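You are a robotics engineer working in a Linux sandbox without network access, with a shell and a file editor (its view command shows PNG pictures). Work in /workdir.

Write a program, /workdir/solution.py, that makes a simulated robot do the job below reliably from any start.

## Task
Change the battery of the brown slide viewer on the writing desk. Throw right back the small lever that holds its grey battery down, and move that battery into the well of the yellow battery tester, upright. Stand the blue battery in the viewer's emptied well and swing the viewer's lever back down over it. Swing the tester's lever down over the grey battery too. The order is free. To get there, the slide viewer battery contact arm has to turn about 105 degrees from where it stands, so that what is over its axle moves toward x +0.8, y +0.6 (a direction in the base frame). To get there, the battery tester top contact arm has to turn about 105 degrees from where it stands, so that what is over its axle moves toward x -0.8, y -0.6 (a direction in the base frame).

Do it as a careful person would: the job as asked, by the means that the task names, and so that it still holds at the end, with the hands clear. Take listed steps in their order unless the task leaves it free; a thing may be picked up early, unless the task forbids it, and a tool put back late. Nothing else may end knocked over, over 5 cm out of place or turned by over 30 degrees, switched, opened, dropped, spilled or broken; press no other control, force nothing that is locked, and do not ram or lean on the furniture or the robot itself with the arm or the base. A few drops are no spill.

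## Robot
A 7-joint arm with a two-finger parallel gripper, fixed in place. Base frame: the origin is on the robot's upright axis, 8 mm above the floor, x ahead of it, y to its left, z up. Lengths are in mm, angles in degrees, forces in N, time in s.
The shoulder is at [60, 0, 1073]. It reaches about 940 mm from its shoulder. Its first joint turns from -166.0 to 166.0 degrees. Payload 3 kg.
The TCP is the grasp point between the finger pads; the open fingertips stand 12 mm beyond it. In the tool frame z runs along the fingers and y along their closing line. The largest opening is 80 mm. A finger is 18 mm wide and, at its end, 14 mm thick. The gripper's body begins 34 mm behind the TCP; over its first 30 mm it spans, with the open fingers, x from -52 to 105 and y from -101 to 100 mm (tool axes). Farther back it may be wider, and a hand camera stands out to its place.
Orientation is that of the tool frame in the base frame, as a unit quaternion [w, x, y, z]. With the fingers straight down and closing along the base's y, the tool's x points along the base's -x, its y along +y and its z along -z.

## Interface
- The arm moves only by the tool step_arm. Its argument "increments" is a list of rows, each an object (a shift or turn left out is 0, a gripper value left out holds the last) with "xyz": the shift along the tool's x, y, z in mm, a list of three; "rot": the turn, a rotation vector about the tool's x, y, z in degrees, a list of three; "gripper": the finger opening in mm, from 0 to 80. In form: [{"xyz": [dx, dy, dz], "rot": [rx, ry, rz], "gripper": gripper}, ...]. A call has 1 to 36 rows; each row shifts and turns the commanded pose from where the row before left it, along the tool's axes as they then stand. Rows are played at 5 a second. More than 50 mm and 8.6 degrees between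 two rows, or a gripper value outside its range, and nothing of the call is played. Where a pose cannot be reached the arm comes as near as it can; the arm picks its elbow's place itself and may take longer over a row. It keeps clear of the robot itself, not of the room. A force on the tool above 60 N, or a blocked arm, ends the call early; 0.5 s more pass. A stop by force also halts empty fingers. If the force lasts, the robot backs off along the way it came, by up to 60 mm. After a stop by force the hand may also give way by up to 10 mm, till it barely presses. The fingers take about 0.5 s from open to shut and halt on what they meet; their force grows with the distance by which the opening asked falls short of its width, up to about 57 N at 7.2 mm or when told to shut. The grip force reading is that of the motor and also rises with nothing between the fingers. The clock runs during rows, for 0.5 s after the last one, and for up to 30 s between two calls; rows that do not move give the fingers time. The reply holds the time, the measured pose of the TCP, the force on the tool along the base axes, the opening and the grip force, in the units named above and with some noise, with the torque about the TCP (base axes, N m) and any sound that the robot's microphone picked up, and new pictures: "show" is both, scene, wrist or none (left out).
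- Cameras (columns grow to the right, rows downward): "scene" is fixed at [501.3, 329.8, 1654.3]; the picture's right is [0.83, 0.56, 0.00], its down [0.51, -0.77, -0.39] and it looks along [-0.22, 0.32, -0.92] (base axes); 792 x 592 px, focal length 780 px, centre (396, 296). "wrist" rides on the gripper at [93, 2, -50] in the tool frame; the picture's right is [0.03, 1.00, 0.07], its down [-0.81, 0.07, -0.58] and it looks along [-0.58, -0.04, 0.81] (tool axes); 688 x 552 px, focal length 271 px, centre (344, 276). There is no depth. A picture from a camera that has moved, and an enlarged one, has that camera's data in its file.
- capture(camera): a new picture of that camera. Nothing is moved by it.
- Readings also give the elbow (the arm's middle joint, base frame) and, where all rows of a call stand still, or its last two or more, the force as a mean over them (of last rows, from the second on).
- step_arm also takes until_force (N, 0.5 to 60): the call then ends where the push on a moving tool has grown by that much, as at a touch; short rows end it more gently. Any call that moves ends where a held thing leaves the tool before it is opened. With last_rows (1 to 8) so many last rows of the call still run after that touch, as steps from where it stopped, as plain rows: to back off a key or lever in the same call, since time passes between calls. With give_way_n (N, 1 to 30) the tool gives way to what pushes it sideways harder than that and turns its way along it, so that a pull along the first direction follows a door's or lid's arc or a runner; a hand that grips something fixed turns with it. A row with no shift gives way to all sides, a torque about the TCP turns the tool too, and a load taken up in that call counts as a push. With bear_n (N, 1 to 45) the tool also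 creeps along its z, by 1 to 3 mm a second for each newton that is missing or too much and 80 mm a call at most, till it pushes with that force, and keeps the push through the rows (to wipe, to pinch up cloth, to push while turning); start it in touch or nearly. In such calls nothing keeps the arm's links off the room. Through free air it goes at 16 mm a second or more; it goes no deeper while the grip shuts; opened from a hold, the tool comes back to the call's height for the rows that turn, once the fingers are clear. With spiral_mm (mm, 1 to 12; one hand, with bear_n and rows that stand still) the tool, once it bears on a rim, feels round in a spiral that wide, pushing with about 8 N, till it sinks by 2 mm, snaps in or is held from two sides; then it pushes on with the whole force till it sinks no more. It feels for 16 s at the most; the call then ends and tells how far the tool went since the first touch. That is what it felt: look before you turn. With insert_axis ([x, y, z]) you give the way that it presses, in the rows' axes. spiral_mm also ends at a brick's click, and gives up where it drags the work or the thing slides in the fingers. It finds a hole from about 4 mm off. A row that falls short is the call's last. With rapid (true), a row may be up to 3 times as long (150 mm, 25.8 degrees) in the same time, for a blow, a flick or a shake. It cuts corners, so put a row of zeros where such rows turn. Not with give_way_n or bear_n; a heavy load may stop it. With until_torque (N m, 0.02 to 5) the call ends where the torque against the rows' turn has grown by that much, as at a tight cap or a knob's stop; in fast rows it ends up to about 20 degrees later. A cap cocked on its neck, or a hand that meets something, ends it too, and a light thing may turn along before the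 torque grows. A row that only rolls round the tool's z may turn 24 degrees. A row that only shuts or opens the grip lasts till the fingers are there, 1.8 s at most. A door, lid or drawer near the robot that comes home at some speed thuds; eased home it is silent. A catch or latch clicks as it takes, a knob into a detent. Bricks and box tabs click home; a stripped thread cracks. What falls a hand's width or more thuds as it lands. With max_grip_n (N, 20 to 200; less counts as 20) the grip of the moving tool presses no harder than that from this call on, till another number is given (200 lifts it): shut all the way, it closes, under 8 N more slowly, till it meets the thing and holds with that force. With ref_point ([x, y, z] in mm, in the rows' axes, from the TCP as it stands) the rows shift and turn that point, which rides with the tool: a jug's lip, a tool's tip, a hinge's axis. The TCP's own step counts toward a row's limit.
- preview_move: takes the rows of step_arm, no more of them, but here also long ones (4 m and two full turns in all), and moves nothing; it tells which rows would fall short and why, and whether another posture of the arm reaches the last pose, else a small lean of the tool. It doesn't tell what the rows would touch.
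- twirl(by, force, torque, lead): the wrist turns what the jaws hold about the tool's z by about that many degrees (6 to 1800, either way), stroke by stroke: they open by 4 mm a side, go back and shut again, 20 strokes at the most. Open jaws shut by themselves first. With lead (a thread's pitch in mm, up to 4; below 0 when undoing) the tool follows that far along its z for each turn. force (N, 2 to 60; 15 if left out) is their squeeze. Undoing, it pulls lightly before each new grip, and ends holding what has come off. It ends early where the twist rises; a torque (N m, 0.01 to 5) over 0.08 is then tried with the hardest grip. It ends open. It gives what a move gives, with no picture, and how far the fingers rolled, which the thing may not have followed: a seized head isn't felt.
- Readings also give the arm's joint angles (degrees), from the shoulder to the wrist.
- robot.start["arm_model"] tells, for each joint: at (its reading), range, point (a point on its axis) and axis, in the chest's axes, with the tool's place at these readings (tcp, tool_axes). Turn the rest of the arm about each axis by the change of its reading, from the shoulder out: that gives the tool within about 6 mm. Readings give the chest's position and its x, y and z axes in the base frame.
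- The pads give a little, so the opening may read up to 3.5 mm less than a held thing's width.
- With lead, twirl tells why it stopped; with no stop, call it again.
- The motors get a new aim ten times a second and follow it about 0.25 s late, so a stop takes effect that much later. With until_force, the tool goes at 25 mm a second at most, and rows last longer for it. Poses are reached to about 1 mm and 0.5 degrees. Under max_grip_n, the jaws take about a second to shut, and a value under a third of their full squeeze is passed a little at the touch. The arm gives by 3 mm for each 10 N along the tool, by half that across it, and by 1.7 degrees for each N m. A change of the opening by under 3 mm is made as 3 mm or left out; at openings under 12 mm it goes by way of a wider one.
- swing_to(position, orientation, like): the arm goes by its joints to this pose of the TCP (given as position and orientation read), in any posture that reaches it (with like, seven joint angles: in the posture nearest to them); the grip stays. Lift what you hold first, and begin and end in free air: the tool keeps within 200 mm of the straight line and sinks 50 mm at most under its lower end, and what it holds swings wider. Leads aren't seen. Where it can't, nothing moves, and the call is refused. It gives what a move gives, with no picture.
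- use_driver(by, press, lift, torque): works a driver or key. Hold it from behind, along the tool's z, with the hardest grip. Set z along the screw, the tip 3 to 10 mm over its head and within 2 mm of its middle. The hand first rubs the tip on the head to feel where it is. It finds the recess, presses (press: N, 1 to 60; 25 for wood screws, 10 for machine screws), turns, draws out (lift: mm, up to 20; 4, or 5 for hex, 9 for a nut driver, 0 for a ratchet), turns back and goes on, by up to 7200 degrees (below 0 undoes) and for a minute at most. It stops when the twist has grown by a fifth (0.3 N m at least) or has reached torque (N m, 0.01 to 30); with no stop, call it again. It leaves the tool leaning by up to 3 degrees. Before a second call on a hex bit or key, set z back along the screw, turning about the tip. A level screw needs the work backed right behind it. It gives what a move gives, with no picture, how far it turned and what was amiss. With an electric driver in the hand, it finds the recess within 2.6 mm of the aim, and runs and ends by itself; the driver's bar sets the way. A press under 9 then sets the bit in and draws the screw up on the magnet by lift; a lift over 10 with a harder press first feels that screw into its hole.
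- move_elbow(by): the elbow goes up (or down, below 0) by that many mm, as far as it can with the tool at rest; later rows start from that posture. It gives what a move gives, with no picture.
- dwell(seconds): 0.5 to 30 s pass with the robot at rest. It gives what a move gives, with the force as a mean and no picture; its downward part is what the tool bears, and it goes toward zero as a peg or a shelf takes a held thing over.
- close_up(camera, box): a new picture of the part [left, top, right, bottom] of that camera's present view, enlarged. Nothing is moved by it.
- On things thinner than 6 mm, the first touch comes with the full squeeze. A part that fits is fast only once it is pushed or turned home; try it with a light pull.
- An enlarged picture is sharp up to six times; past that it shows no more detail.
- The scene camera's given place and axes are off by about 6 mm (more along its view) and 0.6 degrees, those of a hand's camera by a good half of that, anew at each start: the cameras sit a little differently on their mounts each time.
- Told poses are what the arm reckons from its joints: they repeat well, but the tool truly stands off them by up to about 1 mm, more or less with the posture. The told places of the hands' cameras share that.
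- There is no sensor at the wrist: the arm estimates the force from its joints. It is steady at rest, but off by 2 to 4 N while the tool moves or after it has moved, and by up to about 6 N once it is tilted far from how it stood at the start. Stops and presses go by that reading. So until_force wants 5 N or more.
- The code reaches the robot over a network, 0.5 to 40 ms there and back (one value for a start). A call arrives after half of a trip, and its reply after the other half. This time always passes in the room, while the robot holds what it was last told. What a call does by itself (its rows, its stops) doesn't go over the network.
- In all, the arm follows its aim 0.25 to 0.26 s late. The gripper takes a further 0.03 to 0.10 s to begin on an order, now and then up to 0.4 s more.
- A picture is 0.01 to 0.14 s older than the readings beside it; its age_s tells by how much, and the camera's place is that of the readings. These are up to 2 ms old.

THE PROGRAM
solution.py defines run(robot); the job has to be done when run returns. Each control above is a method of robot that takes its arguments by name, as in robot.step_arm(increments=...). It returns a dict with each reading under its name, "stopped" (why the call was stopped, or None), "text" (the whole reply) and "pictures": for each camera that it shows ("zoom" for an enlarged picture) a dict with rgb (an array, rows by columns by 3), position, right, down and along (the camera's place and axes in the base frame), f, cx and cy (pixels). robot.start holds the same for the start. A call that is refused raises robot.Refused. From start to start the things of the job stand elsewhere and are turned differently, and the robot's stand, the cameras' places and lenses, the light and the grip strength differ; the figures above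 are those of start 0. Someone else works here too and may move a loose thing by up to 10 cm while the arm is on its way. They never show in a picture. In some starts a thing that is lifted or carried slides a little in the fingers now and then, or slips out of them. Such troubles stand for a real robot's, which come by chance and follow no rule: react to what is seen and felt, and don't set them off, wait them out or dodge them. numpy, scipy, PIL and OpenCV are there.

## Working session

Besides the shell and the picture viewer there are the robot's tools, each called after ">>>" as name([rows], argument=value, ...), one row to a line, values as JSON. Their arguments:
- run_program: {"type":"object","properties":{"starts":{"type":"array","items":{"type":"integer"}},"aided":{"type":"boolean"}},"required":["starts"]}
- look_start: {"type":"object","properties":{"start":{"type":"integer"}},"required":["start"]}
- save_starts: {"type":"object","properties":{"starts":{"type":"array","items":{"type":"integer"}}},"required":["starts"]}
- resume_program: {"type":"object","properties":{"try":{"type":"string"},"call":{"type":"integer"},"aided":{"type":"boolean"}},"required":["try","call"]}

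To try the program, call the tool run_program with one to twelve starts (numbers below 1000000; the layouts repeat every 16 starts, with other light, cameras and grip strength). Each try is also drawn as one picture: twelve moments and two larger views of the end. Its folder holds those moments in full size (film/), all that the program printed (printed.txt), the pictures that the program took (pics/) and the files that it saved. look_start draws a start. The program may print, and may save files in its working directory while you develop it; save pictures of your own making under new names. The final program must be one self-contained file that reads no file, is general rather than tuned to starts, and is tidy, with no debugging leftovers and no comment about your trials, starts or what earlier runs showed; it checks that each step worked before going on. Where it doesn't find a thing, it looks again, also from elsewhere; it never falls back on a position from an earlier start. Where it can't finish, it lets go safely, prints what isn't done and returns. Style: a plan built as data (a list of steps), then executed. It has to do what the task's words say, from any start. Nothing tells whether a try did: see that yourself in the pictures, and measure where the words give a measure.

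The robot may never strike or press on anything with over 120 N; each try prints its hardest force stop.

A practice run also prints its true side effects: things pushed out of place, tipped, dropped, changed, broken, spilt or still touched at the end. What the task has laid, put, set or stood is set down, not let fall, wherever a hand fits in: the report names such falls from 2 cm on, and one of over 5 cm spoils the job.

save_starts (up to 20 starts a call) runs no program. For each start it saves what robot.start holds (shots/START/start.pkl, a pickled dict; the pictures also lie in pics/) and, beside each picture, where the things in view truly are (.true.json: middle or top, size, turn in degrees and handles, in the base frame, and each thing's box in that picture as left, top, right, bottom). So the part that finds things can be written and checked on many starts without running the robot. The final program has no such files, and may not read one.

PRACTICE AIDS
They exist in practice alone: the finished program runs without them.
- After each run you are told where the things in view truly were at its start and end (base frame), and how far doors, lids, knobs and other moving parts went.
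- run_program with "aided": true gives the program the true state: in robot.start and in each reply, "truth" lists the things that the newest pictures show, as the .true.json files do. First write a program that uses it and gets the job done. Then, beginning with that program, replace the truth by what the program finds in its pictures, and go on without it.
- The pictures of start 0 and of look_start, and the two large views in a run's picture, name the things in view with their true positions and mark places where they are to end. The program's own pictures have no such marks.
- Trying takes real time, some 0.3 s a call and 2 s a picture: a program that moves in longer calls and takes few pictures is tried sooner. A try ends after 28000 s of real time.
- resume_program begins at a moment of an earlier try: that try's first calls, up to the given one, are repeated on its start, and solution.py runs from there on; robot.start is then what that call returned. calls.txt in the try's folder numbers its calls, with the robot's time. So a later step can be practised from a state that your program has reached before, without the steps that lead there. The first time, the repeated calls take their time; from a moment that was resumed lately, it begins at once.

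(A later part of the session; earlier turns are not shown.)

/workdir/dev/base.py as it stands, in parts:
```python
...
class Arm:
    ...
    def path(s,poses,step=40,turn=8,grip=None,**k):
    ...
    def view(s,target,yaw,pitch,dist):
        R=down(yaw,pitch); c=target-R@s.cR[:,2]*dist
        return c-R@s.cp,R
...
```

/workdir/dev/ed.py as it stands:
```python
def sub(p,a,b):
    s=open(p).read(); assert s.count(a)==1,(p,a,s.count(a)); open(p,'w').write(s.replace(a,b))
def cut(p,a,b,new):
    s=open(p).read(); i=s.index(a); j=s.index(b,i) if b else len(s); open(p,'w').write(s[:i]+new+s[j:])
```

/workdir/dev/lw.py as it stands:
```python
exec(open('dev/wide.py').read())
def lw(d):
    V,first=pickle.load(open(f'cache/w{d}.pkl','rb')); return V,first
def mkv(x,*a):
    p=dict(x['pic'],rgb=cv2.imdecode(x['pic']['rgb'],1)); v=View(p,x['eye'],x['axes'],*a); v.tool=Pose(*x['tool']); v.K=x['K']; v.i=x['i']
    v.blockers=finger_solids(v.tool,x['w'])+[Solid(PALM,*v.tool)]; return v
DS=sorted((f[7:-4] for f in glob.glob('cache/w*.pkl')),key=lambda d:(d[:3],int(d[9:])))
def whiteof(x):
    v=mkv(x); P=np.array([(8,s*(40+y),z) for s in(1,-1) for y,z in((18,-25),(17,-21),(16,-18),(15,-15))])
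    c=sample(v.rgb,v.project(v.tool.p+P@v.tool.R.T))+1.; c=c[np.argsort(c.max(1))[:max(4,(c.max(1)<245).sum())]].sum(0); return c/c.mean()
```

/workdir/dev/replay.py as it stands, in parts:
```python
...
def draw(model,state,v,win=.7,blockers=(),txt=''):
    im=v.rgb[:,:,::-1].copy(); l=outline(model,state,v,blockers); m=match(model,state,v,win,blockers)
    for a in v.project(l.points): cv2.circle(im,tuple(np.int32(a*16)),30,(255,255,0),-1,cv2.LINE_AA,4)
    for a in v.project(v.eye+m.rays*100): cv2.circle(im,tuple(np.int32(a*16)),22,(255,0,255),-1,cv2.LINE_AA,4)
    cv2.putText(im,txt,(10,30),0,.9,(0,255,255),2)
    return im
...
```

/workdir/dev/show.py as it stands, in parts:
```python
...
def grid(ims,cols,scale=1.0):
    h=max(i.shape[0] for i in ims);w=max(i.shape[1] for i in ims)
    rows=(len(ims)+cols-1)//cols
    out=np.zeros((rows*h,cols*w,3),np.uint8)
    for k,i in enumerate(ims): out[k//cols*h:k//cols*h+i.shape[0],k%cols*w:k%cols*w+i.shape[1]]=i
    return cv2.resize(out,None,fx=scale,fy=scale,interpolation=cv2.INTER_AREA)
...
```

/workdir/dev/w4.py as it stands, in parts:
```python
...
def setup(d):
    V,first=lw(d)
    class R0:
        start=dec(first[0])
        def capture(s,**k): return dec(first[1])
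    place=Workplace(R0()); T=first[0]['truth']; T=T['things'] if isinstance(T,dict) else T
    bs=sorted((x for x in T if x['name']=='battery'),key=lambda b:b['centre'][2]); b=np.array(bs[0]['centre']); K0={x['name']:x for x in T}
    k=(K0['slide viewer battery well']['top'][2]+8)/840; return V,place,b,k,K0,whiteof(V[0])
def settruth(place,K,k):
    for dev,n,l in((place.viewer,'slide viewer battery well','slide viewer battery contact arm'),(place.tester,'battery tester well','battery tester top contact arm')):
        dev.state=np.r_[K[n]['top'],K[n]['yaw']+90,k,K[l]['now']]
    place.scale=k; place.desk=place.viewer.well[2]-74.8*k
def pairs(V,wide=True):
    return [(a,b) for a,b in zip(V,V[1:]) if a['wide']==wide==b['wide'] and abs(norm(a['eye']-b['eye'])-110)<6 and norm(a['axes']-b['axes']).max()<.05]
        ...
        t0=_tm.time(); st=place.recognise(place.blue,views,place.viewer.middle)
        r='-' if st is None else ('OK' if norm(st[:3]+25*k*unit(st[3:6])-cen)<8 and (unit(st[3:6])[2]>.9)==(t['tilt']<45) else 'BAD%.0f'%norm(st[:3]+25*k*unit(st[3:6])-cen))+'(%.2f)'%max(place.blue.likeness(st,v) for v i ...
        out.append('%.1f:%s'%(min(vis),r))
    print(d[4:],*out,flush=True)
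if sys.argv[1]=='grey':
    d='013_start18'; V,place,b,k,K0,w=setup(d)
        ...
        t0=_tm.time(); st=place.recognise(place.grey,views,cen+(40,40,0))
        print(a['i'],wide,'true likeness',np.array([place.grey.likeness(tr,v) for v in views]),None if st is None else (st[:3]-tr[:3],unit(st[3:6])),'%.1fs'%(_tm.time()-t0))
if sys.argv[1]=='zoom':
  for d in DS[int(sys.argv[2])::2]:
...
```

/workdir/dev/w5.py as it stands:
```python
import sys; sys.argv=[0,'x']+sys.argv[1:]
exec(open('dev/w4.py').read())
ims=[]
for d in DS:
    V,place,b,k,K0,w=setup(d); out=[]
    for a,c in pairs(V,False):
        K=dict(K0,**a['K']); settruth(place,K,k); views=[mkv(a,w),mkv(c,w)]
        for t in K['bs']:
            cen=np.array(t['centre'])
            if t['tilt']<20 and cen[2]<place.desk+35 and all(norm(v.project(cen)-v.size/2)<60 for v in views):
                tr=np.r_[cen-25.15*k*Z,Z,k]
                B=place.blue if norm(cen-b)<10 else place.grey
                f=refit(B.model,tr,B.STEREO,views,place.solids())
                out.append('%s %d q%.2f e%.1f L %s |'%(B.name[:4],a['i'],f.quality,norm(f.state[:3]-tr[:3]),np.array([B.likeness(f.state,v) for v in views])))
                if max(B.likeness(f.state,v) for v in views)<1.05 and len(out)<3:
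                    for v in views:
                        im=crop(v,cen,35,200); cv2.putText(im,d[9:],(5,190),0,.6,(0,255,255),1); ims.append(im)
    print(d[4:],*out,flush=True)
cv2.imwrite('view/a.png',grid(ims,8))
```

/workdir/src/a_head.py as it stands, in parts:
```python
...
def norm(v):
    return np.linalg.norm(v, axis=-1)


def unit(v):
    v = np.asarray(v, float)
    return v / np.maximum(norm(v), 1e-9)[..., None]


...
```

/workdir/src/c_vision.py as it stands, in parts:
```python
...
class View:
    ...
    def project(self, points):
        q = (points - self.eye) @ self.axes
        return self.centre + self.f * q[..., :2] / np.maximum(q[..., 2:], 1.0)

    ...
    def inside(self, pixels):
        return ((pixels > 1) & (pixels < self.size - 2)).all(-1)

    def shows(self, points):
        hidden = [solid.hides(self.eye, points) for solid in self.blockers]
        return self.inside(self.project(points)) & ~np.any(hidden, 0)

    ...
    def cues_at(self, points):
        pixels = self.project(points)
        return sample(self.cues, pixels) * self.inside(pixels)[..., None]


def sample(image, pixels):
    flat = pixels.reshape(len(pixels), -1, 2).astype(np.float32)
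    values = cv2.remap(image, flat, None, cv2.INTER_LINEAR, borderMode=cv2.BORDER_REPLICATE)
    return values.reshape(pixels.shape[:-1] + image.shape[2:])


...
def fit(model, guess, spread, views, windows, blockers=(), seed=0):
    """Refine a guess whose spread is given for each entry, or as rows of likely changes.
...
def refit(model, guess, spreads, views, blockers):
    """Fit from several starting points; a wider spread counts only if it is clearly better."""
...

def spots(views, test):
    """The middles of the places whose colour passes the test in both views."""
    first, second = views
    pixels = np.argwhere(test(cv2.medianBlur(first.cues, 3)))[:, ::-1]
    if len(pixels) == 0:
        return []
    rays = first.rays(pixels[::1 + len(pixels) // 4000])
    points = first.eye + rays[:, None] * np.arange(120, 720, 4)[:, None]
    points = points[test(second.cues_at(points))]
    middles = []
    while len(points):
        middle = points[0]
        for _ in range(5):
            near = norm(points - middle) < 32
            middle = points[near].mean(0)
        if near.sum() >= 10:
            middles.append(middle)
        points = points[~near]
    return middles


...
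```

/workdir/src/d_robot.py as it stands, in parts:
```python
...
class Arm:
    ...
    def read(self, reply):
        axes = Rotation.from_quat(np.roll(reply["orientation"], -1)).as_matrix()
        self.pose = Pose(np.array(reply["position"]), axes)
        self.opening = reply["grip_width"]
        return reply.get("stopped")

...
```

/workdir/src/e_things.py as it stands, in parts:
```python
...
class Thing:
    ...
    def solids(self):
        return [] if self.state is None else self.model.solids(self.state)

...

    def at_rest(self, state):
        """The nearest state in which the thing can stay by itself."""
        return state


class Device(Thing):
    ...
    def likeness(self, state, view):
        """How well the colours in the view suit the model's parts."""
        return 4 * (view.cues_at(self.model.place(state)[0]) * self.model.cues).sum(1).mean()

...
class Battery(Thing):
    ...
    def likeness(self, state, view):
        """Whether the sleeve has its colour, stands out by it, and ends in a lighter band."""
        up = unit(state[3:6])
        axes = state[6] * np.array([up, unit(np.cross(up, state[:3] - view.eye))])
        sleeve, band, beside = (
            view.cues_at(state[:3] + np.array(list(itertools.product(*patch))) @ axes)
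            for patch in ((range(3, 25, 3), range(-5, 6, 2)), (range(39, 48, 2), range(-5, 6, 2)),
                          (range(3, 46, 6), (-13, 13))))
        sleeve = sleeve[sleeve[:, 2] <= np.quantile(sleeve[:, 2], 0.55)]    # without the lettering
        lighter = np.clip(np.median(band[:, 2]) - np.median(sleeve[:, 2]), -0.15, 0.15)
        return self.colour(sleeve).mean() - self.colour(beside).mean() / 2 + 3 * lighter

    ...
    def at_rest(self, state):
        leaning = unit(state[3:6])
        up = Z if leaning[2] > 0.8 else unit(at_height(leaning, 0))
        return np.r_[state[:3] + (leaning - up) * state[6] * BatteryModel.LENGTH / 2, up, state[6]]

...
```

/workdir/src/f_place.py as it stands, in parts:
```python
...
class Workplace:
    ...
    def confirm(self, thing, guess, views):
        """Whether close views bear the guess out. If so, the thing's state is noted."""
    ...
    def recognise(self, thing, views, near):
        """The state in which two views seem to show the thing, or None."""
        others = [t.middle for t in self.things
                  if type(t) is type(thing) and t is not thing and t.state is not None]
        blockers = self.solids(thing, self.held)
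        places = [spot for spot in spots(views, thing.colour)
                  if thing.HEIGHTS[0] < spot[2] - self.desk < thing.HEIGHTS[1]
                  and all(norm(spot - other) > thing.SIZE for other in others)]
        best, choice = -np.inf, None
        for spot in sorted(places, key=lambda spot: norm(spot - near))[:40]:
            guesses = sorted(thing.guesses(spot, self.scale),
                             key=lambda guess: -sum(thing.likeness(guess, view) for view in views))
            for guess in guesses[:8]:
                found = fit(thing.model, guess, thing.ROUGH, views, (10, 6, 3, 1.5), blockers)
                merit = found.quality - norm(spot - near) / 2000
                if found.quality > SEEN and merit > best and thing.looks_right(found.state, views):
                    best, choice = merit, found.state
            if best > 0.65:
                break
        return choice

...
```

```bash
cd /workdir && python - <<'EOF'
import sys; sys.path.insert(0,'dev')
from ed import *
cut('src/e_things.py','        sleeve = sleeve[sleeve[:, 2] <=','    def at_rest(self, state):\n        leaning','''        coloured = min(1.6 * self.colour(sleeve).mean(), 1)     # the rest may be lettering
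        lighter = np.clip(np.median(band[:, 2]) - np.quantile(sleeve[:, 2], 0.35), -0.15, 0.15)
        return coloured - self.colour(beside).mean() / 2 + 3 * lighter

    def looks_right(self, state, views):
        return any(self.likeness(state, view) > 0.9 for view in views)

''')
EOF
sed -i "s/^if sys.argv\[1\]=='grey':/if sys.argv[1]=='grey':\n    print('grey')/" dev/w4.py
(timeout 550 python dev/w5.py | cut -c1-150) & (timeout 500 python dev/w4.py grey; echo rc $?); wait
```

```text
start1 blue 208 q0.73 e1.8 L [1.27 1.28] | blue 222 q0.76 e1.3 L [1.35 1.27] | blue 236 q0.62 e1.1 L [1.29 1.22] | blue 250 q0.60 e1.2 L [1.27 1.27] |
start2 blue 123 q0.79 e2.6 L [1.42 1.11] |
start3 blue 135 q0.72 e2.0 L [1.11 1.45] | blue 141 q0.78 e0.5 L [1.45 1.45] |
start4 blue 124 q0.71 e0.7 L [1.45 1.17] | blue 130 q0.70 e0.8 L [1.09 1.45] | blue 150 q0.77 e1.2 L [1.45 1.19] | blue 156 q0.75 e1.1 L [1.13 1.45] |
start5 blue 136 q0.72 e0.9 L [1.21 1.22] | blue 142 q0.72 e0.8 L [1.45 1.45] |
start6 blue 130 q0.78 e1.8 L [1.15 0.96] |
start7 blue 125 q0.74 e2.1 L [1.45 1.21] | blue 131 q0.69 e2.1 L [1.   1.45] |
start8 blue 154 q0.79 e1.1 L [1.09 1.45] | blue 160 q0.70 e0.9 L [1.43 1.45] |
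start9 blue 137 q0.76 e2.0 L [1.26 1.31] |
start10 blue 124 q0.71 e1.0 L [1.45 1.22] |
start11 blue 124 q0.74 e0.9 L [1.45 1.27] |
start12 blue 129 q0.76 e1.3 L [1.45 1.15] |
start16 blue 132 q0.74 e1.6 L [1.45 1.16] |
start17 blue 213 q0.68 e2.9 L [1.09 1.15] | blue 647 q0.67 e2.5 L [1.1  1.09] | blue 757 q0.66 e2.3 L [1.11 1.1 ] |
start18 grey 173 q0.75 e1.0 L [0.78 0.96] | grey 319 q0.74 e0.7 L [0.79 0.99] | grey 477 q0.74 e0.8 L [0.78 0.99] | grey 623 q0.74 e1.2 L [0.81 1.05] 
start19 blue 135 q0.74 e1.0 L [1.45 1.09] | blue 147 q0.69 e0.3 L [1.35 1.45] |
start20 blue 129 q0.72 e1.2 L [1.45 1.25] | blue 141 q0.75 e1.2 L [1.23 1.45] |
start21 blue 189 q0.78 e0.5 L [1.17 1.09] | blue 201 q0.73 e0.6 L [1.45 1.45] |
start22 blue 130 q0.69 e0.9 L [1.25 1.18] |
start23 blue 130 q0.77 e1.0 L [1.45 1.16] | blue 142 q0.69 e1.0 L [1.16 1.45] |
start24 blue 147 q0.77 e1.6 L [1.07 1.45] | blue 159 q0.64 e2.4 L [1.45 1.45] |
start25 blue 175 q0.70 e0.4 L [1.26 1.24] |
start26 blue 129 q0.70 e0.2 L [1.45 1.2 ] |
start27 blue 153 q0.76 e1.2 L [1.45 1.33] |
rc 124
```

```bash
cd /workdir && cat > dev/w6.py <<'EOF'
import sys; sys.argv=[0,'x']+sys.argv[1:]
exec(open('dev/w4.py').read())
def patches(state,view):
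    up = unit(state[3:6]); axes = state[6] * np.array([up, unit(np.cross(up, state[:3] - view.eye))])
    return [view.cues_at(state[:3] + np.array(list(itertools.product(*patch))) @ axes) for patch in ((range(3, 25, 3), range(-5, 6, 2)), (range(39, 48, 2), range(-5, 6, 2)),(range(3, 46, 6), (-13, 13)))]
for d in DS:
    V,place,b,k,K0,w=setup(d); out=[]
    for a,c in pairs(V,False):
        K=dict(K0,**a['K']); settruth(place,K,k); views=[mkv(a,w),mkv(c,w)]
        for t in K['bs']:
            cen=np.array(t['centre'])
            if t['tilt']<20 and cen[2]<place.desk+35 and all(norm(v.project(cen)-v.size/2)<60 for v in views) and not out:
                tr=np.r_[cen-25.15*k*Z,Z,k]
                s,bd,be=patches(tr,views[0])
                side=views[0].cues_at(tr[:3]+np.array([(0,0,z) for z in (29,30,31,32)]))
                out.append('sleeve %s band %s side %s beside %s'%tuple(np.median(x,0) for x in (s,bd,side,be)))
    print(d[4:],w,*out,flush=True)
EOF
timeout 550 python dev/w6.py
```

```text
start1 [1.08 0.97 0.95] sleeve [-0.07 -0.2   0.73] band [0.06 0.07 0.76] side [0.   0.05 1.14] beside [0.16 0.21 0.61]
start2 [1.02 1.   0.98] sleeve [ 0.01 -0.19  0.66] band [0.07 0.01 0.82] side [0.06 0.03 0.93] beside [0.19 0.22 0.74]
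start3 [1.04 0.97 0.99] sleeve [-0.18 -0.24  0.79] band [0.   0.03 0.79] side [-0.04  0.03  1.22] beside [0.11 0.19 0.67]
start4 [1.01 1.   0.99] sleeve [-0.1  -0.26  0.74] band [0.01 0.   0.96] side [-0.01  0.    1.11] beside [0.15 0.18 0.84]
start5 [1.01 1.04 0.95] sleeve [-0.09 -0.21  0.83] band [0.08 0.02 0.87] side [0.04 0.01 1.26] beside [0.19 0.11 0.77]
start6 [1.02 0.99 0.99] sleeve [-0.02 -0.07  0.95] band [0.04 0.06 1.09] side [0.01 0.03 1.26] beside [0.15 0.18 1.  ]
start7 [1.03 1.01 0.96] sleeve [-0.09 -0.22  0.68] band [0.03 0.04 0.9 ] side [0.02 0.05 1.04] beside [0.13 0.2  0.83]
start8 [1.03 1.   0.97] sleeve [-0.16 -0.29  0.88] band [0.05 0.03 0.91] side [-0.    0.01  1.35] beside [0.19 0.17 0.77]
start9 [1.08 0.98 0.94] sleeve [-0.1  -0.22  0.81] band [0.02 0.03 0.85] side [-0.02  0.01  1.26] beside [0.14 0.17 0.75]
start10 [0.94 0.99 1.07] sleeve [-0.03 -0.23  0.68] band [0.06 0.   0.89] side [0.05 0.01 1.01] beside [0.18 0.16 0.78]
start11 [1. 1. 1.] sleeve [-0.07 -0.18  0.73] band [0.02 0.04 0.93] side [-0.    0.05  1.07] beside [0.12 0.22 0.89]
start12 [0.99 1.   1.01] sleeve [-0.05 -0.22  0.74] band [0.05 0.02 1.  ] side [0.04 0.03 1.1 ] beside [0.19 0.18 0.87]
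start16 [1.04 0.99 0.97] sleeve [-0.1  -0.25  0.73] band [0.03 0.   0.89] side [0.   0.01 1.11] beside [0.15 0.18 0.8 ]
start17 [1.07 0.98 0.95] sleeve [-0.03 -0.15  0.78] band [0.05 0.06 0.77] side [-0.01  0.03  1.1 ] beside [0.16 0.25 0.53]
start18 [1.25 0.93 0.82] sleeve [-0.02 -0.01  0.97] band [ 0.02 -0.01  0.87] side [-0.01  0.02  1.03] beside [0.14 0.19 0.79]
start19 [0.99 1.02 0.98] sleeve [-0.05 -0.24  0.61] band [ 0.05 -0.01  0.83] side [0.04 0.   0.95] beside [0.2  0.13 0.72]
start20 [1.   0.96 1.04] sleeve [-0.05 -0.23  0.72] band [0.04 0.01 0.97] side [0.02 0.03 1.06] beside [0.18 0.16 0.89]
start21 [1.04 0.99 0.97] sleeve [-0.08 -0.21  0.75] band [0.06 0.04 0.79] side [0.17 0.13 0.4 ] beside [0.17 0.19 0.64]
start22 [1.05 0.99 0.96] sleeve [-0.02 -0.12  0.8 ] band [0.02 0.05 0.97] side [0.01 0.05 1.1 ] beside [0.14 0.2  0.86]
start23 [1.01 1.01 0.98] sleeve [-0.04 -0.23  0.73] band [0.06 0.02 0.92] side [0.04 0.02 1.13] beside [0.18 0.19 0.81]
start24 [1.04 1.01 0.95] sleeve [-0.16 -0.28  0.82] band [0.06 0.   0.83] side [ 0.01 -0.01  1.26] beside [0.18 0.17 0.74]
start25 [1.04 0.98 0.98] sleeve [-0.07 -0.2   0.67] band [0.05 0.05 0.72] side [0.01 0.04 1.09] beside [0.17 0.22 0.62]
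start26 [1.03 0.99 0.98] sleeve [-0.05 -0.21  0.68] band [ 0.06 -0.    0.98] side [0.04 0.   1.04] beside [0.17 0.14 0.83]
start27 [1.05 0.97 0.97] sleeve [-0.05 -0.22  0.66] band [0.05 0.01 0.92] side [0.05 0.03 1.02] beside [0.17 0.22 0.79]
```

```bash
cd /workdir && python - <<'EOF'
import sys; sys.path.insert(0,'dev')
from ed import *
cut('src/e_things.py','        up = unit(state[3:6])\n        axes = state[6]','    def looks_right(self, state, views):\n        return any(self.l','''        up = unit(state[3:6])
        side = unit(np.cross(up, state[:3] - view.eye))
        axes = state[6] * np.array([up, side, np.cross(up, side)])
        sleeve, band, beside = (
            view.cues_at(state[:3] + np.array(list(itertools.product(*patch))) @ axes)
            for patch in ((range(4, 34, 3), range(-4, 5), [6]), (range(39, 48), range(-4, 5), [6]),
                          (range(3, 46, 6), (-13, 13), [0])))
        coloured = min(2 * self.colour(sleeve).mean(), 1)   # the rest may be lettering
        lighter = np.quantile(band[:, 2], 0.6) - np.quantile(sleeve[:, 2], 0.35)
        return coloured - self.colour(beside).mean() / 2 + 3 * np.clip(lighter, -0.15, 0.15)

''')
cut('src/c_vision.py','def spots(views, test):','    middles = []','''def spots(views, test, heights):
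    """The middles of the narrow places at these heights whose colour passes the test."""
    first, second = views
    mask = test(cv2.medianBlur(first.cues, 3)).astype(np.uint8)
    mask = cv2.morphologyEx(mask, cv2.MORPH_TOPHAT, np.ones([int(first.f / 9) | 1] * 2))
    pixels = np.argwhere(mask)[:, ::-1]
    rays = first.rays(pixels[::1 + len(pixels) // 4000])
    points = first.eye + rays[:, None] * np.arange(120, 720, 4)[:, None]
    points = points[(heights[0] < points[..., 2]) & (points[..., 2] < heights[1])]
    points = points[test(second.cues_at(points))]
''')
EOF
grep -n "def sample" -A6 src/c_vision.py
```

```text
43:def sample(image, pixels):
44-    flat = pixels.reshape(len(pixels), -1, 2).astype(np.float32)
45-    values = cv2.remap(image, flat, None, cv2.INTER_LINEAR, borderMode=cv2.BORDER_REPLICATE)
46-    return values.reshape(pixels.shape[:-1] + image.shape[2:])
47-
48-
49-Outline = namedtuple("Outline", "index side points along outward")
```

```bash
cd /workdir && python - <<'EOF'
import sys; sys.path.insert(0,'dev')
from ed import *
cut('src/c_vision.py','    rays = first.rays(pixels[::1','    middles = []','''    if len(pixels) == 0:
        return []
    rays = first.rays(pixels[::1 + len(pixels) // 4000])
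    points = first.eye + rays[:, None] * np.arange(120, 720, 4)[:, None]
    within = (heights[0] < points[..., 2]) & (points[..., 2] < heights[1])
    points = points[within & test(second.cues_at(points))]
''')
sub('src/f_place.py','''        places = [spot for spot in spots(views, thing.colour)
                  if thing.HEIGHTS[0] < spot[2] - self.desk < thing.HEIGHTS[1]
                  and all(''','''        places = [spot for spot in spots(views, thing.colour, np.add(thing.HEIGHTS, self.desk))
                  if all(''')
EOF
sed -i "s/'%.1fs'%(_tm.time()-t0))/'%.1fs'%(_tm.time()-t0),len(spots(views,is_grey,np.add(Battery.HEIGHTS,place.desk))),flush=True)/" dev/w4.py
(timeout 550 python dev/w5.py | cut -c1-150) & (timeout 400 python dev/w4.py grey > t.txt; echo rc $?); wait; cat t.txt
```

```text
start1 blue 208 q0.73 e1.8 L [1.45 1.45] | blue 222 q0.76 e1.3 L [1.45 1.45] | blue 236 q0.62 e1.1 L [1.45 1.45] | blue 250 q0.60 e1.2 L [1.45 1.45] |
start2 blue 123 q0.79 e2.6 L [1.45 1.45] |
start3 blue 135 q0.72 e2.0 L [1.45 1.45] | blue 141 q0.78 e0.5 L [1.45 1.45] |
start4 blue 124 q0.71 e0.7 L [1.45 1.45] | blue 130 q0.70 e0.8 L [1.45 1.45] | blue 150 q0.77 e1.2 L [1.45 1.45] | blue 156 q0.75 e1.1 L [1.45 1.45] |
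start5 blue 136 q0.72 e0.9 L [1.45 1.45] | blue 142 q0.72 e0.8 L [1.45 1.45] |
start6 blue 130 q0.78 e1.8 L [1.34 1.45] |
start7 blue 125 q0.74 e2.1 L [1.45 1.45] | blue 131 q0.69 e2.1 L [1.45 1.45] |
start8 blue 154 q0.79 e1.1 L [1.45 1.45] | blue 160 q0.70 e0.9 L [1.45 1.45] |
start9 blue 137 q0.76 e2.0 L [1.45 1.45] |
start10 blue 124 q0.71 e1.0 L [1.45 1.45] |
start11 blue 124 q0.74 e0.9 L [1.45 1.45] |
start12 blue 129 q0.76 e1.3 L [1.45 1.45] |
start16 blue 132 q0.74 e1.6 L [1.45 1.45] |
start17 blue 213 q0.68 e2.9 L [1.45 1.45] | blue 647 q0.67 e2.5 L [1.45 1.45] | blue 757 q0.66 e2.3 L [1.45 1.45] |
start18 grey 173 q0.75 e1.0 L [1.45 1.45] | grey 319 q0.74 e0.7 L [1.45 1.45] | grey 477 q0.74 e0.8 L [1.45 1.45] | grey 623 q0.74 e1.2 L [1.45 1.45] 
start19 blue 135 q0.74 e1.0 L [1.45 1.45] | blue 147 q0.69 e0.3 L [1.45 1.45] |
start20 blue 129 q0.72 e1.2 L [1.45 1.45] | blue 141 q0.75 e1.2 L [1.45 1.45] |
start21 blue 189 q0.78 e0.5 L [1.45 1.45] | blue 201 q0.73 e0.6 L [1.45 1.45] |
start22 blue 130 q0.69 e0.9 L [1.45 1.45] |
start23 blue 130 q0.77 e1.0 L [1.45 1.45] | blue 142 q0.69 e1.0 L [1.45 1.45] |
start24 blue 147 q0.77 e1.6 L [1.45 1.45] | blue 159 q0.64 e2.4 L [1.45 1.45] |
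start25 blue 175 q0.70 e0.4 L [1.45 1.45] |
start26 blue 129 q0.70 e0.2 L [1.45 1.45] |
start27 blue 153 q0.76 e1.2 L [1.45 1.45] |
rc 124
grey
179 True true likeness [1.45 1.45] (array([-0.14, -0.9 ,  0.74]), array([-0.03, -0.01,  1.  ])) 1.8s 269
191 True true likeness [1.45 1.45] (array([-0.81, -1.31,  2.29]), array([-0.07, -0.02,  1.  ])) 10.5s 273
203 True true likeness [1.45 1.45] (array([-1.77, -2.06,  2.37]), array([-0.02, -0.03,  1.  ])) 1.4s 196
215 True true likeness [1.45 1.45] (array([-2.93, -0.97,  2.98]), array([-0.02,  0.05,  1.  ])) 1.4s 238
227 True true likeness [1.45 1.45] (array([-1.76,  1.25, -1.2 ]), array([ 0.04, -0.07,  1.  ])) 1.7s 293
239 True true likeness [1.45 1.34] (array([ 0.88, -0.2 , -0.04]), array([-0.11, -0.07,  0.99])) 10.6s 205
245 True true likeness [0.13 0.  ] (array([ -4.33, 170.24,  40.24]), array([ 0.05, -0.01,  1.  ])) 11.2s 341
257 True true likeness [0.67 0.  ] (array([275.08, -67.1 ,  -1.1 ]), array([ 0.58, -0.81,  0.07])) 11.4s 219
269 True true likeness [1.45 1.45] (array([-79.66, 127.29, -12.29]), array([ 0.03, -0.01,  1.  ])) 3.8s 294
281 True true likeness [1.25 1.45] (array([ 0.06, -0.58,  9.07]), array([-0.02, -0.  ,  1.  ])) 12.1s 383
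293 True true likeness [0. 0.] (array([-128.94,  257.3 ,  102.39]), array([-0.92,  0.29,  0.25])) 9.3s 333
305 True true likeness [0. 0.] (array([ 356.23, -533.91,  124.07]), array([-0.85,  0.47,  0.23])) 9.1s 155
325 True true likeness [1.45 1.45] (array([-1.38, -1.78,  3.13]), array([-0.02, -0.02,  1.  ])) 2.0s 283
337 True true likeness [1.45 1.45] (array([ 0.15, -0.84,  1.23]), array([-0.07, -0.03,  1.  ])) 1.9s 294
349 True true likeness [1.45 1.45] (array([-0.65, -0.3 ,  0.94]), array([-0.02, -0.05,  1.  ])) 1.3s 194
361 True true likeness [1.45 1.45] (array([-2.59, -0.86,  2.42]), array([-0.02,  0.04,  1.  ])) 1.6s 252
373 True true likeness [1.45 1.45] (array([ 73.11, 238.37,   5.91]), array([ 0.6 , -0.8 ,  0.07])) 11.8s 295
385 True true likeness [1.45 1.45] (array([-0.88, -1.6 ,  1.97]), array([-0.06, -0.03,  1.  ])) 1.5s 206
397 True true likeness [0.4  0.04] (array([-113.15,  199.88,   43.3 ]), array([-0.34,  0.94,  0.  ])) 6.9s 364
409 True true likeness [0.69 0.  ] (array([257.14, -38.02,  -7.03]), array([ 0.53, -0.83,  0.16])) 12.0s 213
421 True true likeness [1.45 1.45] (array([-1.14,  0.2 ,  2.21]), array([-0.02,  0.03,  1.  ])) 1.5s 300
433 True true likeness [1.45 1.43] (array([-2.99,  2.5 , -4.93]), array([ 0.01, -0.02,  1.  ])) 2.4s 385
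445 True true likeness [0. 0.] (array([-45.72, 227.95,  15.79]), array([-0.33,  0.94, -0.01])) 8.8s 312
457 True true likeness [0. 0.] (array([ 354.62, -544.14,  129.53]), array([-0.72,  0.69,  0.07])) 8.2s 178
483 True true likeness [1.45 1.45] (array([-0.19, -0.84,  0.05]), array([-0.02, -0.01,  1.  ])) 2.2s 292
495 True true likeness [1.45 1.45] (array([-0.16, -1.04,  1.72]), array([-0.08, -0.04,  1.  ])) 1.7s 278
507 True true likeness [1.45 1.45] (array([-1.79, -2.  ,  2.55]), array([-0.02, -0.04,  1.  ])) 1.3s 206
519 True true likeness [1.45 1.45] (array([-2.83, -1.01,  2.08]), array([-0.01,  0.04,  1.  ])) 1.8s 247
531 True true likeness [1.45 1.45] (array([-1.56, -1.4 ,  1.81]), array([ 0.05, -0.07,  1.  ])) 1.8s 288
543 True true likeness [1.38 1.45] (array([-0.11, -2.2 ,  0.53]), array([-0.04, -0.02,  1.  ])) 1.6s 220
549 True true likeness [0.36 0.02] (array([ 97.78, 196.44,   6.97]), array([-0.72,  0.69,  0.12])) 12.5s 352
561 True true likeness [0.69 0.  ] (array([266.8 , -53.97,  -3.61]), array([ 0.61, -0.79,  0.05])) 12.4s 212
573 True true likeness [1.45 1.45] (array([-77.76, 121.94, -18.8 ]), array([-0.  ,  0.05,  1.  ])) 11.9s 301
585 True true likeness [0.76 1.45] (array([-34.27, 128.85,  30.95]), array([-0.98,  0.18, -0.02])) 12.5s 378
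597 True true likeness [0. 0.] (array([-89.2 , 241.61,   0.14]), array([-0.57, -0.82,  0.08])) 8.6s 318
609 True true likeness [0. 0.] (array([ 481.03, -425.49,  128.35]), array([0.12, 0.99, 0.01])) 9.1s 169
629 True true likeness [1.45 1.45] (array([-0.89, -1.58,  1.87]), array([-0.01, -0.  ,  1.  ])) 2.5s 288
641 True true likeness [1.45 1.45] (array([ 0.04, -0.75,  1.56]), array([-0.11, -0.06,  0.99])) 1.9s 288
653 True true likeness [1.45 1.45] (array([-1.36, -2.03,  1.77]), array([-0.03, -0.04,  1.  ])) 1.4s 198
665 True true likeness [1.45 1.45] (array([-2.14, -1.17,  1.25]), array([-0.01,  0.04,  1.  ])) 1.5s 247
677 True true likeness [1.45 1.45] (array([-3.14,  7.92, -7.92]), array([ 0.07, -0.04,  1.  ])) 1.6s 282
689 True true likeness [1.43 1.45] (array([-0.68, -1.87,  2.26]), array([-0.08, -0.05,  1.  ])) 1.6s 213
695 True true likeness [0.09 0.  ] (array([-104.19,  203.59,   33.74]), array([-0.45,  0.9 ,  0.02])) 12.7s 346
707 True true likeness [0.64 0.  ] (array([281.68, -62.53,  -8.68]), array([ 0.43, -0.87,  0.22])) 12.3s 190
719 True true likeness [1.45 1.45] (array([-2.28,  1.01,  3.21]), array([-0.  ,  0.03,  1.  ])) 1.5s 299
731 True true likeness [1.45 1.45] (array([-37.65, 134.19,  27.94]), array([-0.99,  0.15, -0.04])) 12.2s 407
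743 True true likeness [0. 0.] (array([-122.  ,  196.53,   79.06]), array([-0.32,  0.95, -0.02])) 9.0s 319
167 False true likeness [0. 0.] (array([-63.31, 184.5 ,  14.49]), array([ 0.47, -0.88, -0.05])) 2.3s 26
173 False true likeness [1.45 1.45] (array([-0.48, -0.7 ,  0.45]), array([-0.01, -0.  ,  1.  ])) 0.4s 3
185 False true likeness [0. 0.] None 0.1s 0
197 False true likeness [0. 0.] None 4.5s 15
209 False true likeness [0. 0.] None 3.9s 13
221 False true likeness [0. 0.] None 4.3s 14
233 False true likeness [0. 0.] None 4.7s 16
251 False true likeness [0. 0.] (array([261.08, 317.82,  20.24]), array([ 0.72, -0.69, -0.08])) 12.4s 47
263 False true likeness [0. 0.] None 4.9s 16
275 False true likeness [0. 0.] None 4.5s 14
287 False true likeness [0. 0.] None 4.6s 14
299 False true likeness [0. 0.] None 3.9s 12Traceback (most recent call last):
  File "/workdir/dev/w5.py", line 19, in <module>
    cv2.imwrite('view/a.png',grid(ims,8))
                             ~~~~^^^^^^^
  File "/workdir/dev/show.py", line 3, in grid
    h=max(i.shape[0] for i in ims);w=max(i.shape[1] for i in ims)
ValueError: max() iterable argument is empty
```

```bash
cd /workdir && python - <<'EOF'
import sys; sys.path.insert(0,'dev')
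from ed import *
cut('src/c_vision.py','    mask = test(cv2.medianBlur(first','    middles = []','''    masks = [cv2.morphologyEx(test(cv2.medianBlur(view.cues, 3)).astype(np.uint8), cv2.MORPH_TOPHAT,
                              np.ones([int(view.f / 9) | 1] * 2)) for view in views]
    pixels = np.argwhere(masks[0])[:, ::-1]
    if len(pixels) == 0:
        return []
    rays = first.rays(pixels[::1 + len(pixels) // 4000])
    points = first.eye + rays[:, None] * np.arange(120, 720, 4)[:, None]
    pixels = second.project(points)
    points = points[(sample(masks[1], pixels) > 0) & second.inside(pixels)]
    points = points[(heights[0] < points[:, 2]) & (points[:, 2] < heights[1]) & first.shows(points)]
''')
sub('src/e_things.py','self.colour(beside).mean() / 2 +','self.colour(beside).mean() / 4 +')
sub('src/e_things.py','> 0.9 for view','> 1.1 for view')
EOF
python - <<'EOF'
import sys; sys.path.insert(0,'/workdir/dev')
from ed import *
cut('/workdir/dev/w4.py',"        print(a['i'],wide,'true likeness'","if sys.argv[1]=='zoom'","""        print(a['i'],'W' if wide else 'Z','%.1f'%min(place.grey.likeness(tr,v) for v in views),'-' if st is None else 'e%.0f'%norm(st[:3]-tr[:3]),'%.0fs'%(_tm.time()-t0),len(spots(views,is_grey,np.add(Battery.HEIGHTS,place.desk))),'' if wide else place.confirm(place.grey,st,views),end=' | ',flush=True); place.grey.state=None
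""")
EOF
(timeout 570 python dev/w4.py grey > t.txt; echo rc $?) & (timeout 570 python dev/w4.py blue 0 > v.txt); wait; cat t.txt; echo; cat v.txt
```

```text
rc 0
grey
179 W 1.5 e1 1s 197  | 191 W 1.5 e3 11s 182  | 203 W 1.5 e4 1s 148  | 215 W 1.5 e5 1s 194  | 227 W 1.5 e2 1s 211  | 239 W 1.3 e1 11s 135  | 245 W 0.0 e179 11s 288  | 257 W 0.0 e310 12s 149  | 269 W 1.5 e151 4s 219  | 281 W 1.3 e9 12s 274  | 293 W 0.0 e245 2s 241  | 305 W 0.0 e499 11s 92  | 325 W 1.5 e4 1s 202  | 337 W 1.5 e2 1s 200  | 349 W 1.5 e1 1s 144  | 361 W 1.5 e4 1s 193  | 373 W 1.5 e249 11s 209  | 385 W 1.5 e3 1s 138  | 397 W 0.0 e255 12s 297  | 409 W 0.0 e275 11s 133  | 421 W 1.5 e2 1s 233  | 433 W 1.4 e6 1s 289  | 445 W 0.0 e307 9s 229  | 457 W 0.0 e497 10s 106  | 483 W 1.5 e1 1s 203  | 495 W 1.5 e2 1s 201  | 507 W 1.5 e4 1s 143  | 519 W 1.5 e4 1s 212  | 531 W 1.5 e3 1s 206  | 543 W 1.4 e2 1s 147  | 549 W 0.0 e221 11s 305  | 561 W 0.0 e324 11s 154  | 573 W 1.5 e2 1s 227  | 585 W 0.8 e138 11s 264  | 597 W 0.0 e244 9s 231  | 609 W 0.0 e498 10s 87  | 629 W 1.5 e3 2s 204  | 641 W 1.5 e1 1s 210  | 653 W 1.5 e3 1s 138  | 665 W 1.5 e3 1s 208  | 677 W 1.5 e12 11s 211  | 689 W 1.4 e3 1s 133  | 695 W 0.0 e237 11s 294  | 707 W 0.0 e310 11s 137  | 719 W 1.5 e4 1s 226  | 731 W 1.5 e11 11s 265  | 743 W 0.0 e414 9s 244  | 167 Z 0.0 e196 2s 24 True | 173 Z 1.5 e1 0s 3 True | 185 Z 0.0 - 0s 0 False | 197 Z 0.0 - 5s 16 False | 209 Z 0.0 - 4s 12 False | 221 Z 0.0 - 4s 13 False | 233 Z 0.0 - 4s 12 False | 251 Z 0.0 e356 10s 34 False | 263 Z 0.0 - 4s 13 False | 275 Z 0.0 - 4s 12 False | 287 Z 0.0 - 5s 15 False | 299 Z 0.0 - 4s 11 False | 313 Z 0.0 - 8s 28 False | 319 Z 1.5 e1 0s 3 True | 331 Z 0.0 - 0s 0 False | 343 Z 0.0 - 5s 15 False | 355 Z 0.0 - 3s 12 False | 367 Z 0.0 - 3s 11 False | 379 Z 0.0 - 4s 13 False |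 391 Z 0.0 - 4s 12 False | 403 Z 0.0 e404 10s 33 False | 415 Z 0.0 - 4s 15 False | 427 Z 0.0 - 5s 15 False | 439 Z 0.0 - 4s 14 False | 451 Z 0.0 - 4s 12 False | 463 Z 0.0 - 4s 14 False | 471 Z 0.0 e329 7s 28 False | 477 Z 1.5 e1 0s 3 True | 489 Z 0.0 - 0s 0 False | 501 Z 0.0 - 5s 14 False | 513 Z 0.0 - 4s 14 False | 525 Z 0.0 - 4s 13 False | 537 Z 0.0 - 4s 12 False | 555 Z 0.0 - 7s 22 False | 567 Z 0.0 - 4s 13 False | 579 Z 0.0 - 5s 15 False | 591 Z 0.0 - 3s 10 False | 603 Z 0.0 - 3s 10 False | 617 Z 0.0 - 7s 26 False | 623 Z 1.5 e1 0s 3 True | 635 Z 0.0 - 0s 0 False | 647 Z 0.0 - 4s 13 False | 659 Z 0.0 - 4s 13 False | 671 Z 0.0 - 3s 10 False | 683 Z 0.0 - 5s 16 False | 701 Z 0.0 - 7s 21 False | 713 Z 0.0 - 5s 15 False | 725 Z 0.0 - 4s 13 False | 737 Z 0.0 - 4s 11 False | 749 Z 0.0 - 0s 0 False | 
start1 0.0:BAD607(1.24) 0.0:BAD583(1.22) 0.0:BAD367(1.17) 0.0:BAD390(1.13) 1.0:BAD10(1.45) 0.0:BAD585(1.28) 0.0:BAD354(1.13) 1.0:OK(1.45) 0.0:BAD368(1.21) 0.0:BAD394(1.27)
start3 0.4:BAD25(1.45) 0.2:- 1.0:OK(1.45)
start5 0.2:- 0.2:- 1.0:OK(1.45)
start7 1.0:OK(1.45)
start9 0.0:- 0.0:- 1.0:OK(1.45)
start11 1.0:OK(1.45)
start16 0.6:OK(1.45) 1.0:OK(1.45)
start18 1.0:OK(1.45) 1.0:OK(1.45) 1.0:OK(1.45) 1.0:OK(1.45) 0.6:BAD716(1.34) 1.0:OK(1.45) 1.0:OK(1.45) 0.0:BAD466(1.21) 0.4:OK(1.45) 0.0:BAD692(1.34)
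start20 1.0:OK(1.45) 1.0:OK(1.45)
start22 0.8:OK(1.45) 1.0:OK(1.45)
start24 1.0:OK(1.45) 0.6:BAD595(1.43) 1.0:OK(1.45) 1.0:OK(1.45)
start26 1.0:OK(1.45) 1.0:OK(1.45)
```

```bash
cd /workdir && python - <<'EOF'
import sys; sys.path.insert(0,'/workdir/dev')
from ed import *
sub('/workdir/dev/w4.py',"'(%.2f)'%max(place.blue.likeness(st,v) for v in views)","'(%.2f/%.2f q%.2f d%.0f)'%(*sorted(place.blue.likeness(st,v) for v in views),fit(place.blue.model,st,Battery.ROUGH,views,(1.5,),place.solids()).quality,norm(st[:3]-place.viewer.middle))")
EOF
cat > dev/w7.py <<'EOF'
import sys; sys.argv=[0,'x']+sys.argv[1:]
exec(open('dev/w4.py').read())
d='013_start18'; V,place,b,k,K0,w=setup(d)
for a,c in pairs(V,False):
    if a['i']!=167: continue
    K=dict(K0,**a['K']); settruth(place,K,k); views=[mkv(a,w),mkv(c,w)]
    st=place.recognise(place.grey,views,np.array([562,364,752.])); print(place.confirm(place.grey,st,views))
    f=refit(place.grey.model,place.grey.at_rest(st),Battery.STEREO,views,place.solids(place.grey)); print(f,[place.grey.likeness(f.state,v) for v in views])
    cv2.imwrite('view/a.png',grid([draw(place.grey.model,f.state,v,blockers=place.solids(place.grey)) for v in views],2))
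EOF
(timeout 570 python dev/w4.py blue 1 > t.txt; python dev/w7.py) & (timeout 570 python dev/w4.py blue 0 > v.txt); wait; cat t.txt; echo; cat v.txt
```

```text
True
Fit(state=array([458.89, 508.8 , 740.84,   0.47,  -0.88,   0.  ,   0.96]), quality=np.float64(0.786783381944369)) [np.float64(1.0282661318778992), np.float64(1.159861981868744)]
start2 1.0:OK(1.45/1.45 q0.84 d259)
start4 1.0:OK(1.45/1.45 q0.83 d225)
start6 1.0:OK(1.45/1.45 q0.82 d322) 1.0:OK(1.45/1.45 q0.81 d321)
start8 0.0:BAD357(0.28/1.18 q0.49 d183) 0.0:BAD597(1.37/1.39 q0.64 d468) 0.0:BAD605(1.36/1.36 q0.61 d474) 1.0:OK(1.45/1.45 q0.84 d176)
start10 1.0:OK(1.45/1.45 q0.87 d215)
start12 1.0:OK(1.45/1.45 q0.86 d229) 1.0:OK(1.45/1.45 q0.80 d231)
start17 0.0:BAD589(1.34/1.36 q0.62 d486) 0.0:- 1.0:OK(1.45/1.45 q0.62 d166) 0.0:BAD588(1.34/1.37 q0.60 d484) 1.0:BAD50(1.06/1.45 q0.50 d165) 0.0:BAD619(1.07/1.18 q0.54 d488) 0.0:BAD587(1.36/1.37 q0.58 d482) 1.0:OK(1.45/1.45 q0.55 d165) 0.0:- 0.2:BAD24(0.22/1.45 q0.51 d165)
start19 1.0:OK(1.45/1.45 q0.80 d201) 0.8:OK(1.12/1.45 q0.79 d198) 1.0:OK(1.45/1.45 q0.75 d201)
start21 0.2:BAD599(1.36/1.40 q0.64 d464) 0.0:BAD596(0.55/1.34 q0.67 d461) 0.4:- 0.0:BAD602(1.34/1.37 q0.59 d466) 1.0:OK(1.45/1.45 q0.69 d181) 0.0:BAD636(1.24/1.34 q0.52 d519) 0.0:BAD595(1.36/1.37 q0.56 d458) 1.0:OK(1.42/1.45 q0.65 d178) 0.8:OK(1.16/1.45 q0.77 d179)
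start23 1.0:OK(1.45/1.45 q0.82 d220) 1.0:OK(1.45/1.45 q0.69 d221)
start25 0.0:- 0.0:- 1.0:OK(1.45/1.45 q0.69 d214) 1.0:OK(1.45/1.45 q0.66 d212)
start27 1.0:OK(1.45/1.45 q0.79 d248) 1.0:OK(1.45/1.45 q0.81 d247) 1.0:OK(1.45/1.45 q0.80 d246) 1.0:OK(1.45/1.45 q0.79 d245) 1.0:OK(1.45/1.45 q0.72 d248) 1.0:OK(1.45/1.45 q0.86 d247) 1.0:OK(1.45/1.45 q0.68 d240) 1.0:OK(1.45/1.45 q0.70 d240) 1.0:OK(1.45/1.45 q0.68 d240) 1.0:OK(1.45/1.45 q0.70 d240)

start1 0.0:BAD607(1.19/1.24 q0.58 d477) 0.0:BAD583(1.18/1.22 q0.58 d478) 0.0:BAD367(0.22/1.17 q0.56 d213) 0.0:BAD390(1.10/1.13 q0.67 d267) 1.0:BAD10(1.45/1.45 q0.69 d164) 0.0:BAD585(1.13/1.28 q0.58 d481) 0.0:BAD354(0.48/1.13 q0.52 d235) 1.0:OK(1.45/1.45 q0.69 d165) 0.0:BAD368(0.46/1.21 q0.57 d249) 0.0:BAD394(0.84/1.27 q0.52 d246)
start3 0.4:BAD25(0.47/1.45 q0.68 d188) 0.2:- 1.0:OK(1.45/1.45 q0.73 d201)
start5 0.2:- 0.2:- 1.0:OK(1.45/1.45 q0.82 d181)
start7 1.0:OK(1.45/1.45 q0.77 d222)
start9 0.0:- 0.0:- 1.0:OK(1.45/1.45 q0.75 d211)
start11 1.0:OK(1.45/1.45 q0.83 d247)
start16 0.6:OK(1.45/1.45 q0.84 d282) 1.0:OK(1.45/1.45 q0.68 d284)
start18 1.0:OK(1.45/1.45 q0.79 d256) 1.0:OK(1.45/1.45 q0.71 d256) 1.0:OK(1.45/1.45 q0.77 d255) 1.0:OK(1.45/1.45 q0.72 d257) 0.6:BAD716(1.12/1.34 q0.56 d480) 1.0:OK(1.45/1.45 q0.80 d256) 1.0:OK(1.45/1.45 q0.82 d258) 0.0:BAD466(0.53/1.21 q0.47 d242) 0.4:OK(0.94/1.45 q0.80 d261) 0.0:BAD692(1.21/1.34 q0.60 d481)
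start20 1.0:OK(1.45/1.45 q0.85 d226) 1.0:OK(1.45/1.45 q0.82 d227)
start22 0.8:OK(1.45/1.45 q0.84 d320) 1.0:OK(1.45/1.45 q0.74 d323)
start24 1.0:OK(1.45/1.45 q0.68 d179) 0.6:BAD595(1.34/1.43 q0.58 d467) 1.0:OK(1.45/1.45 q0.76 d179) 1.0:OK(1.45/1.45 q0.74 d178)
start26 1.0:OK(1.45/1.45 q0.84 d214) 1.0:OK(1.45/1.45 q0.84 d217)
```

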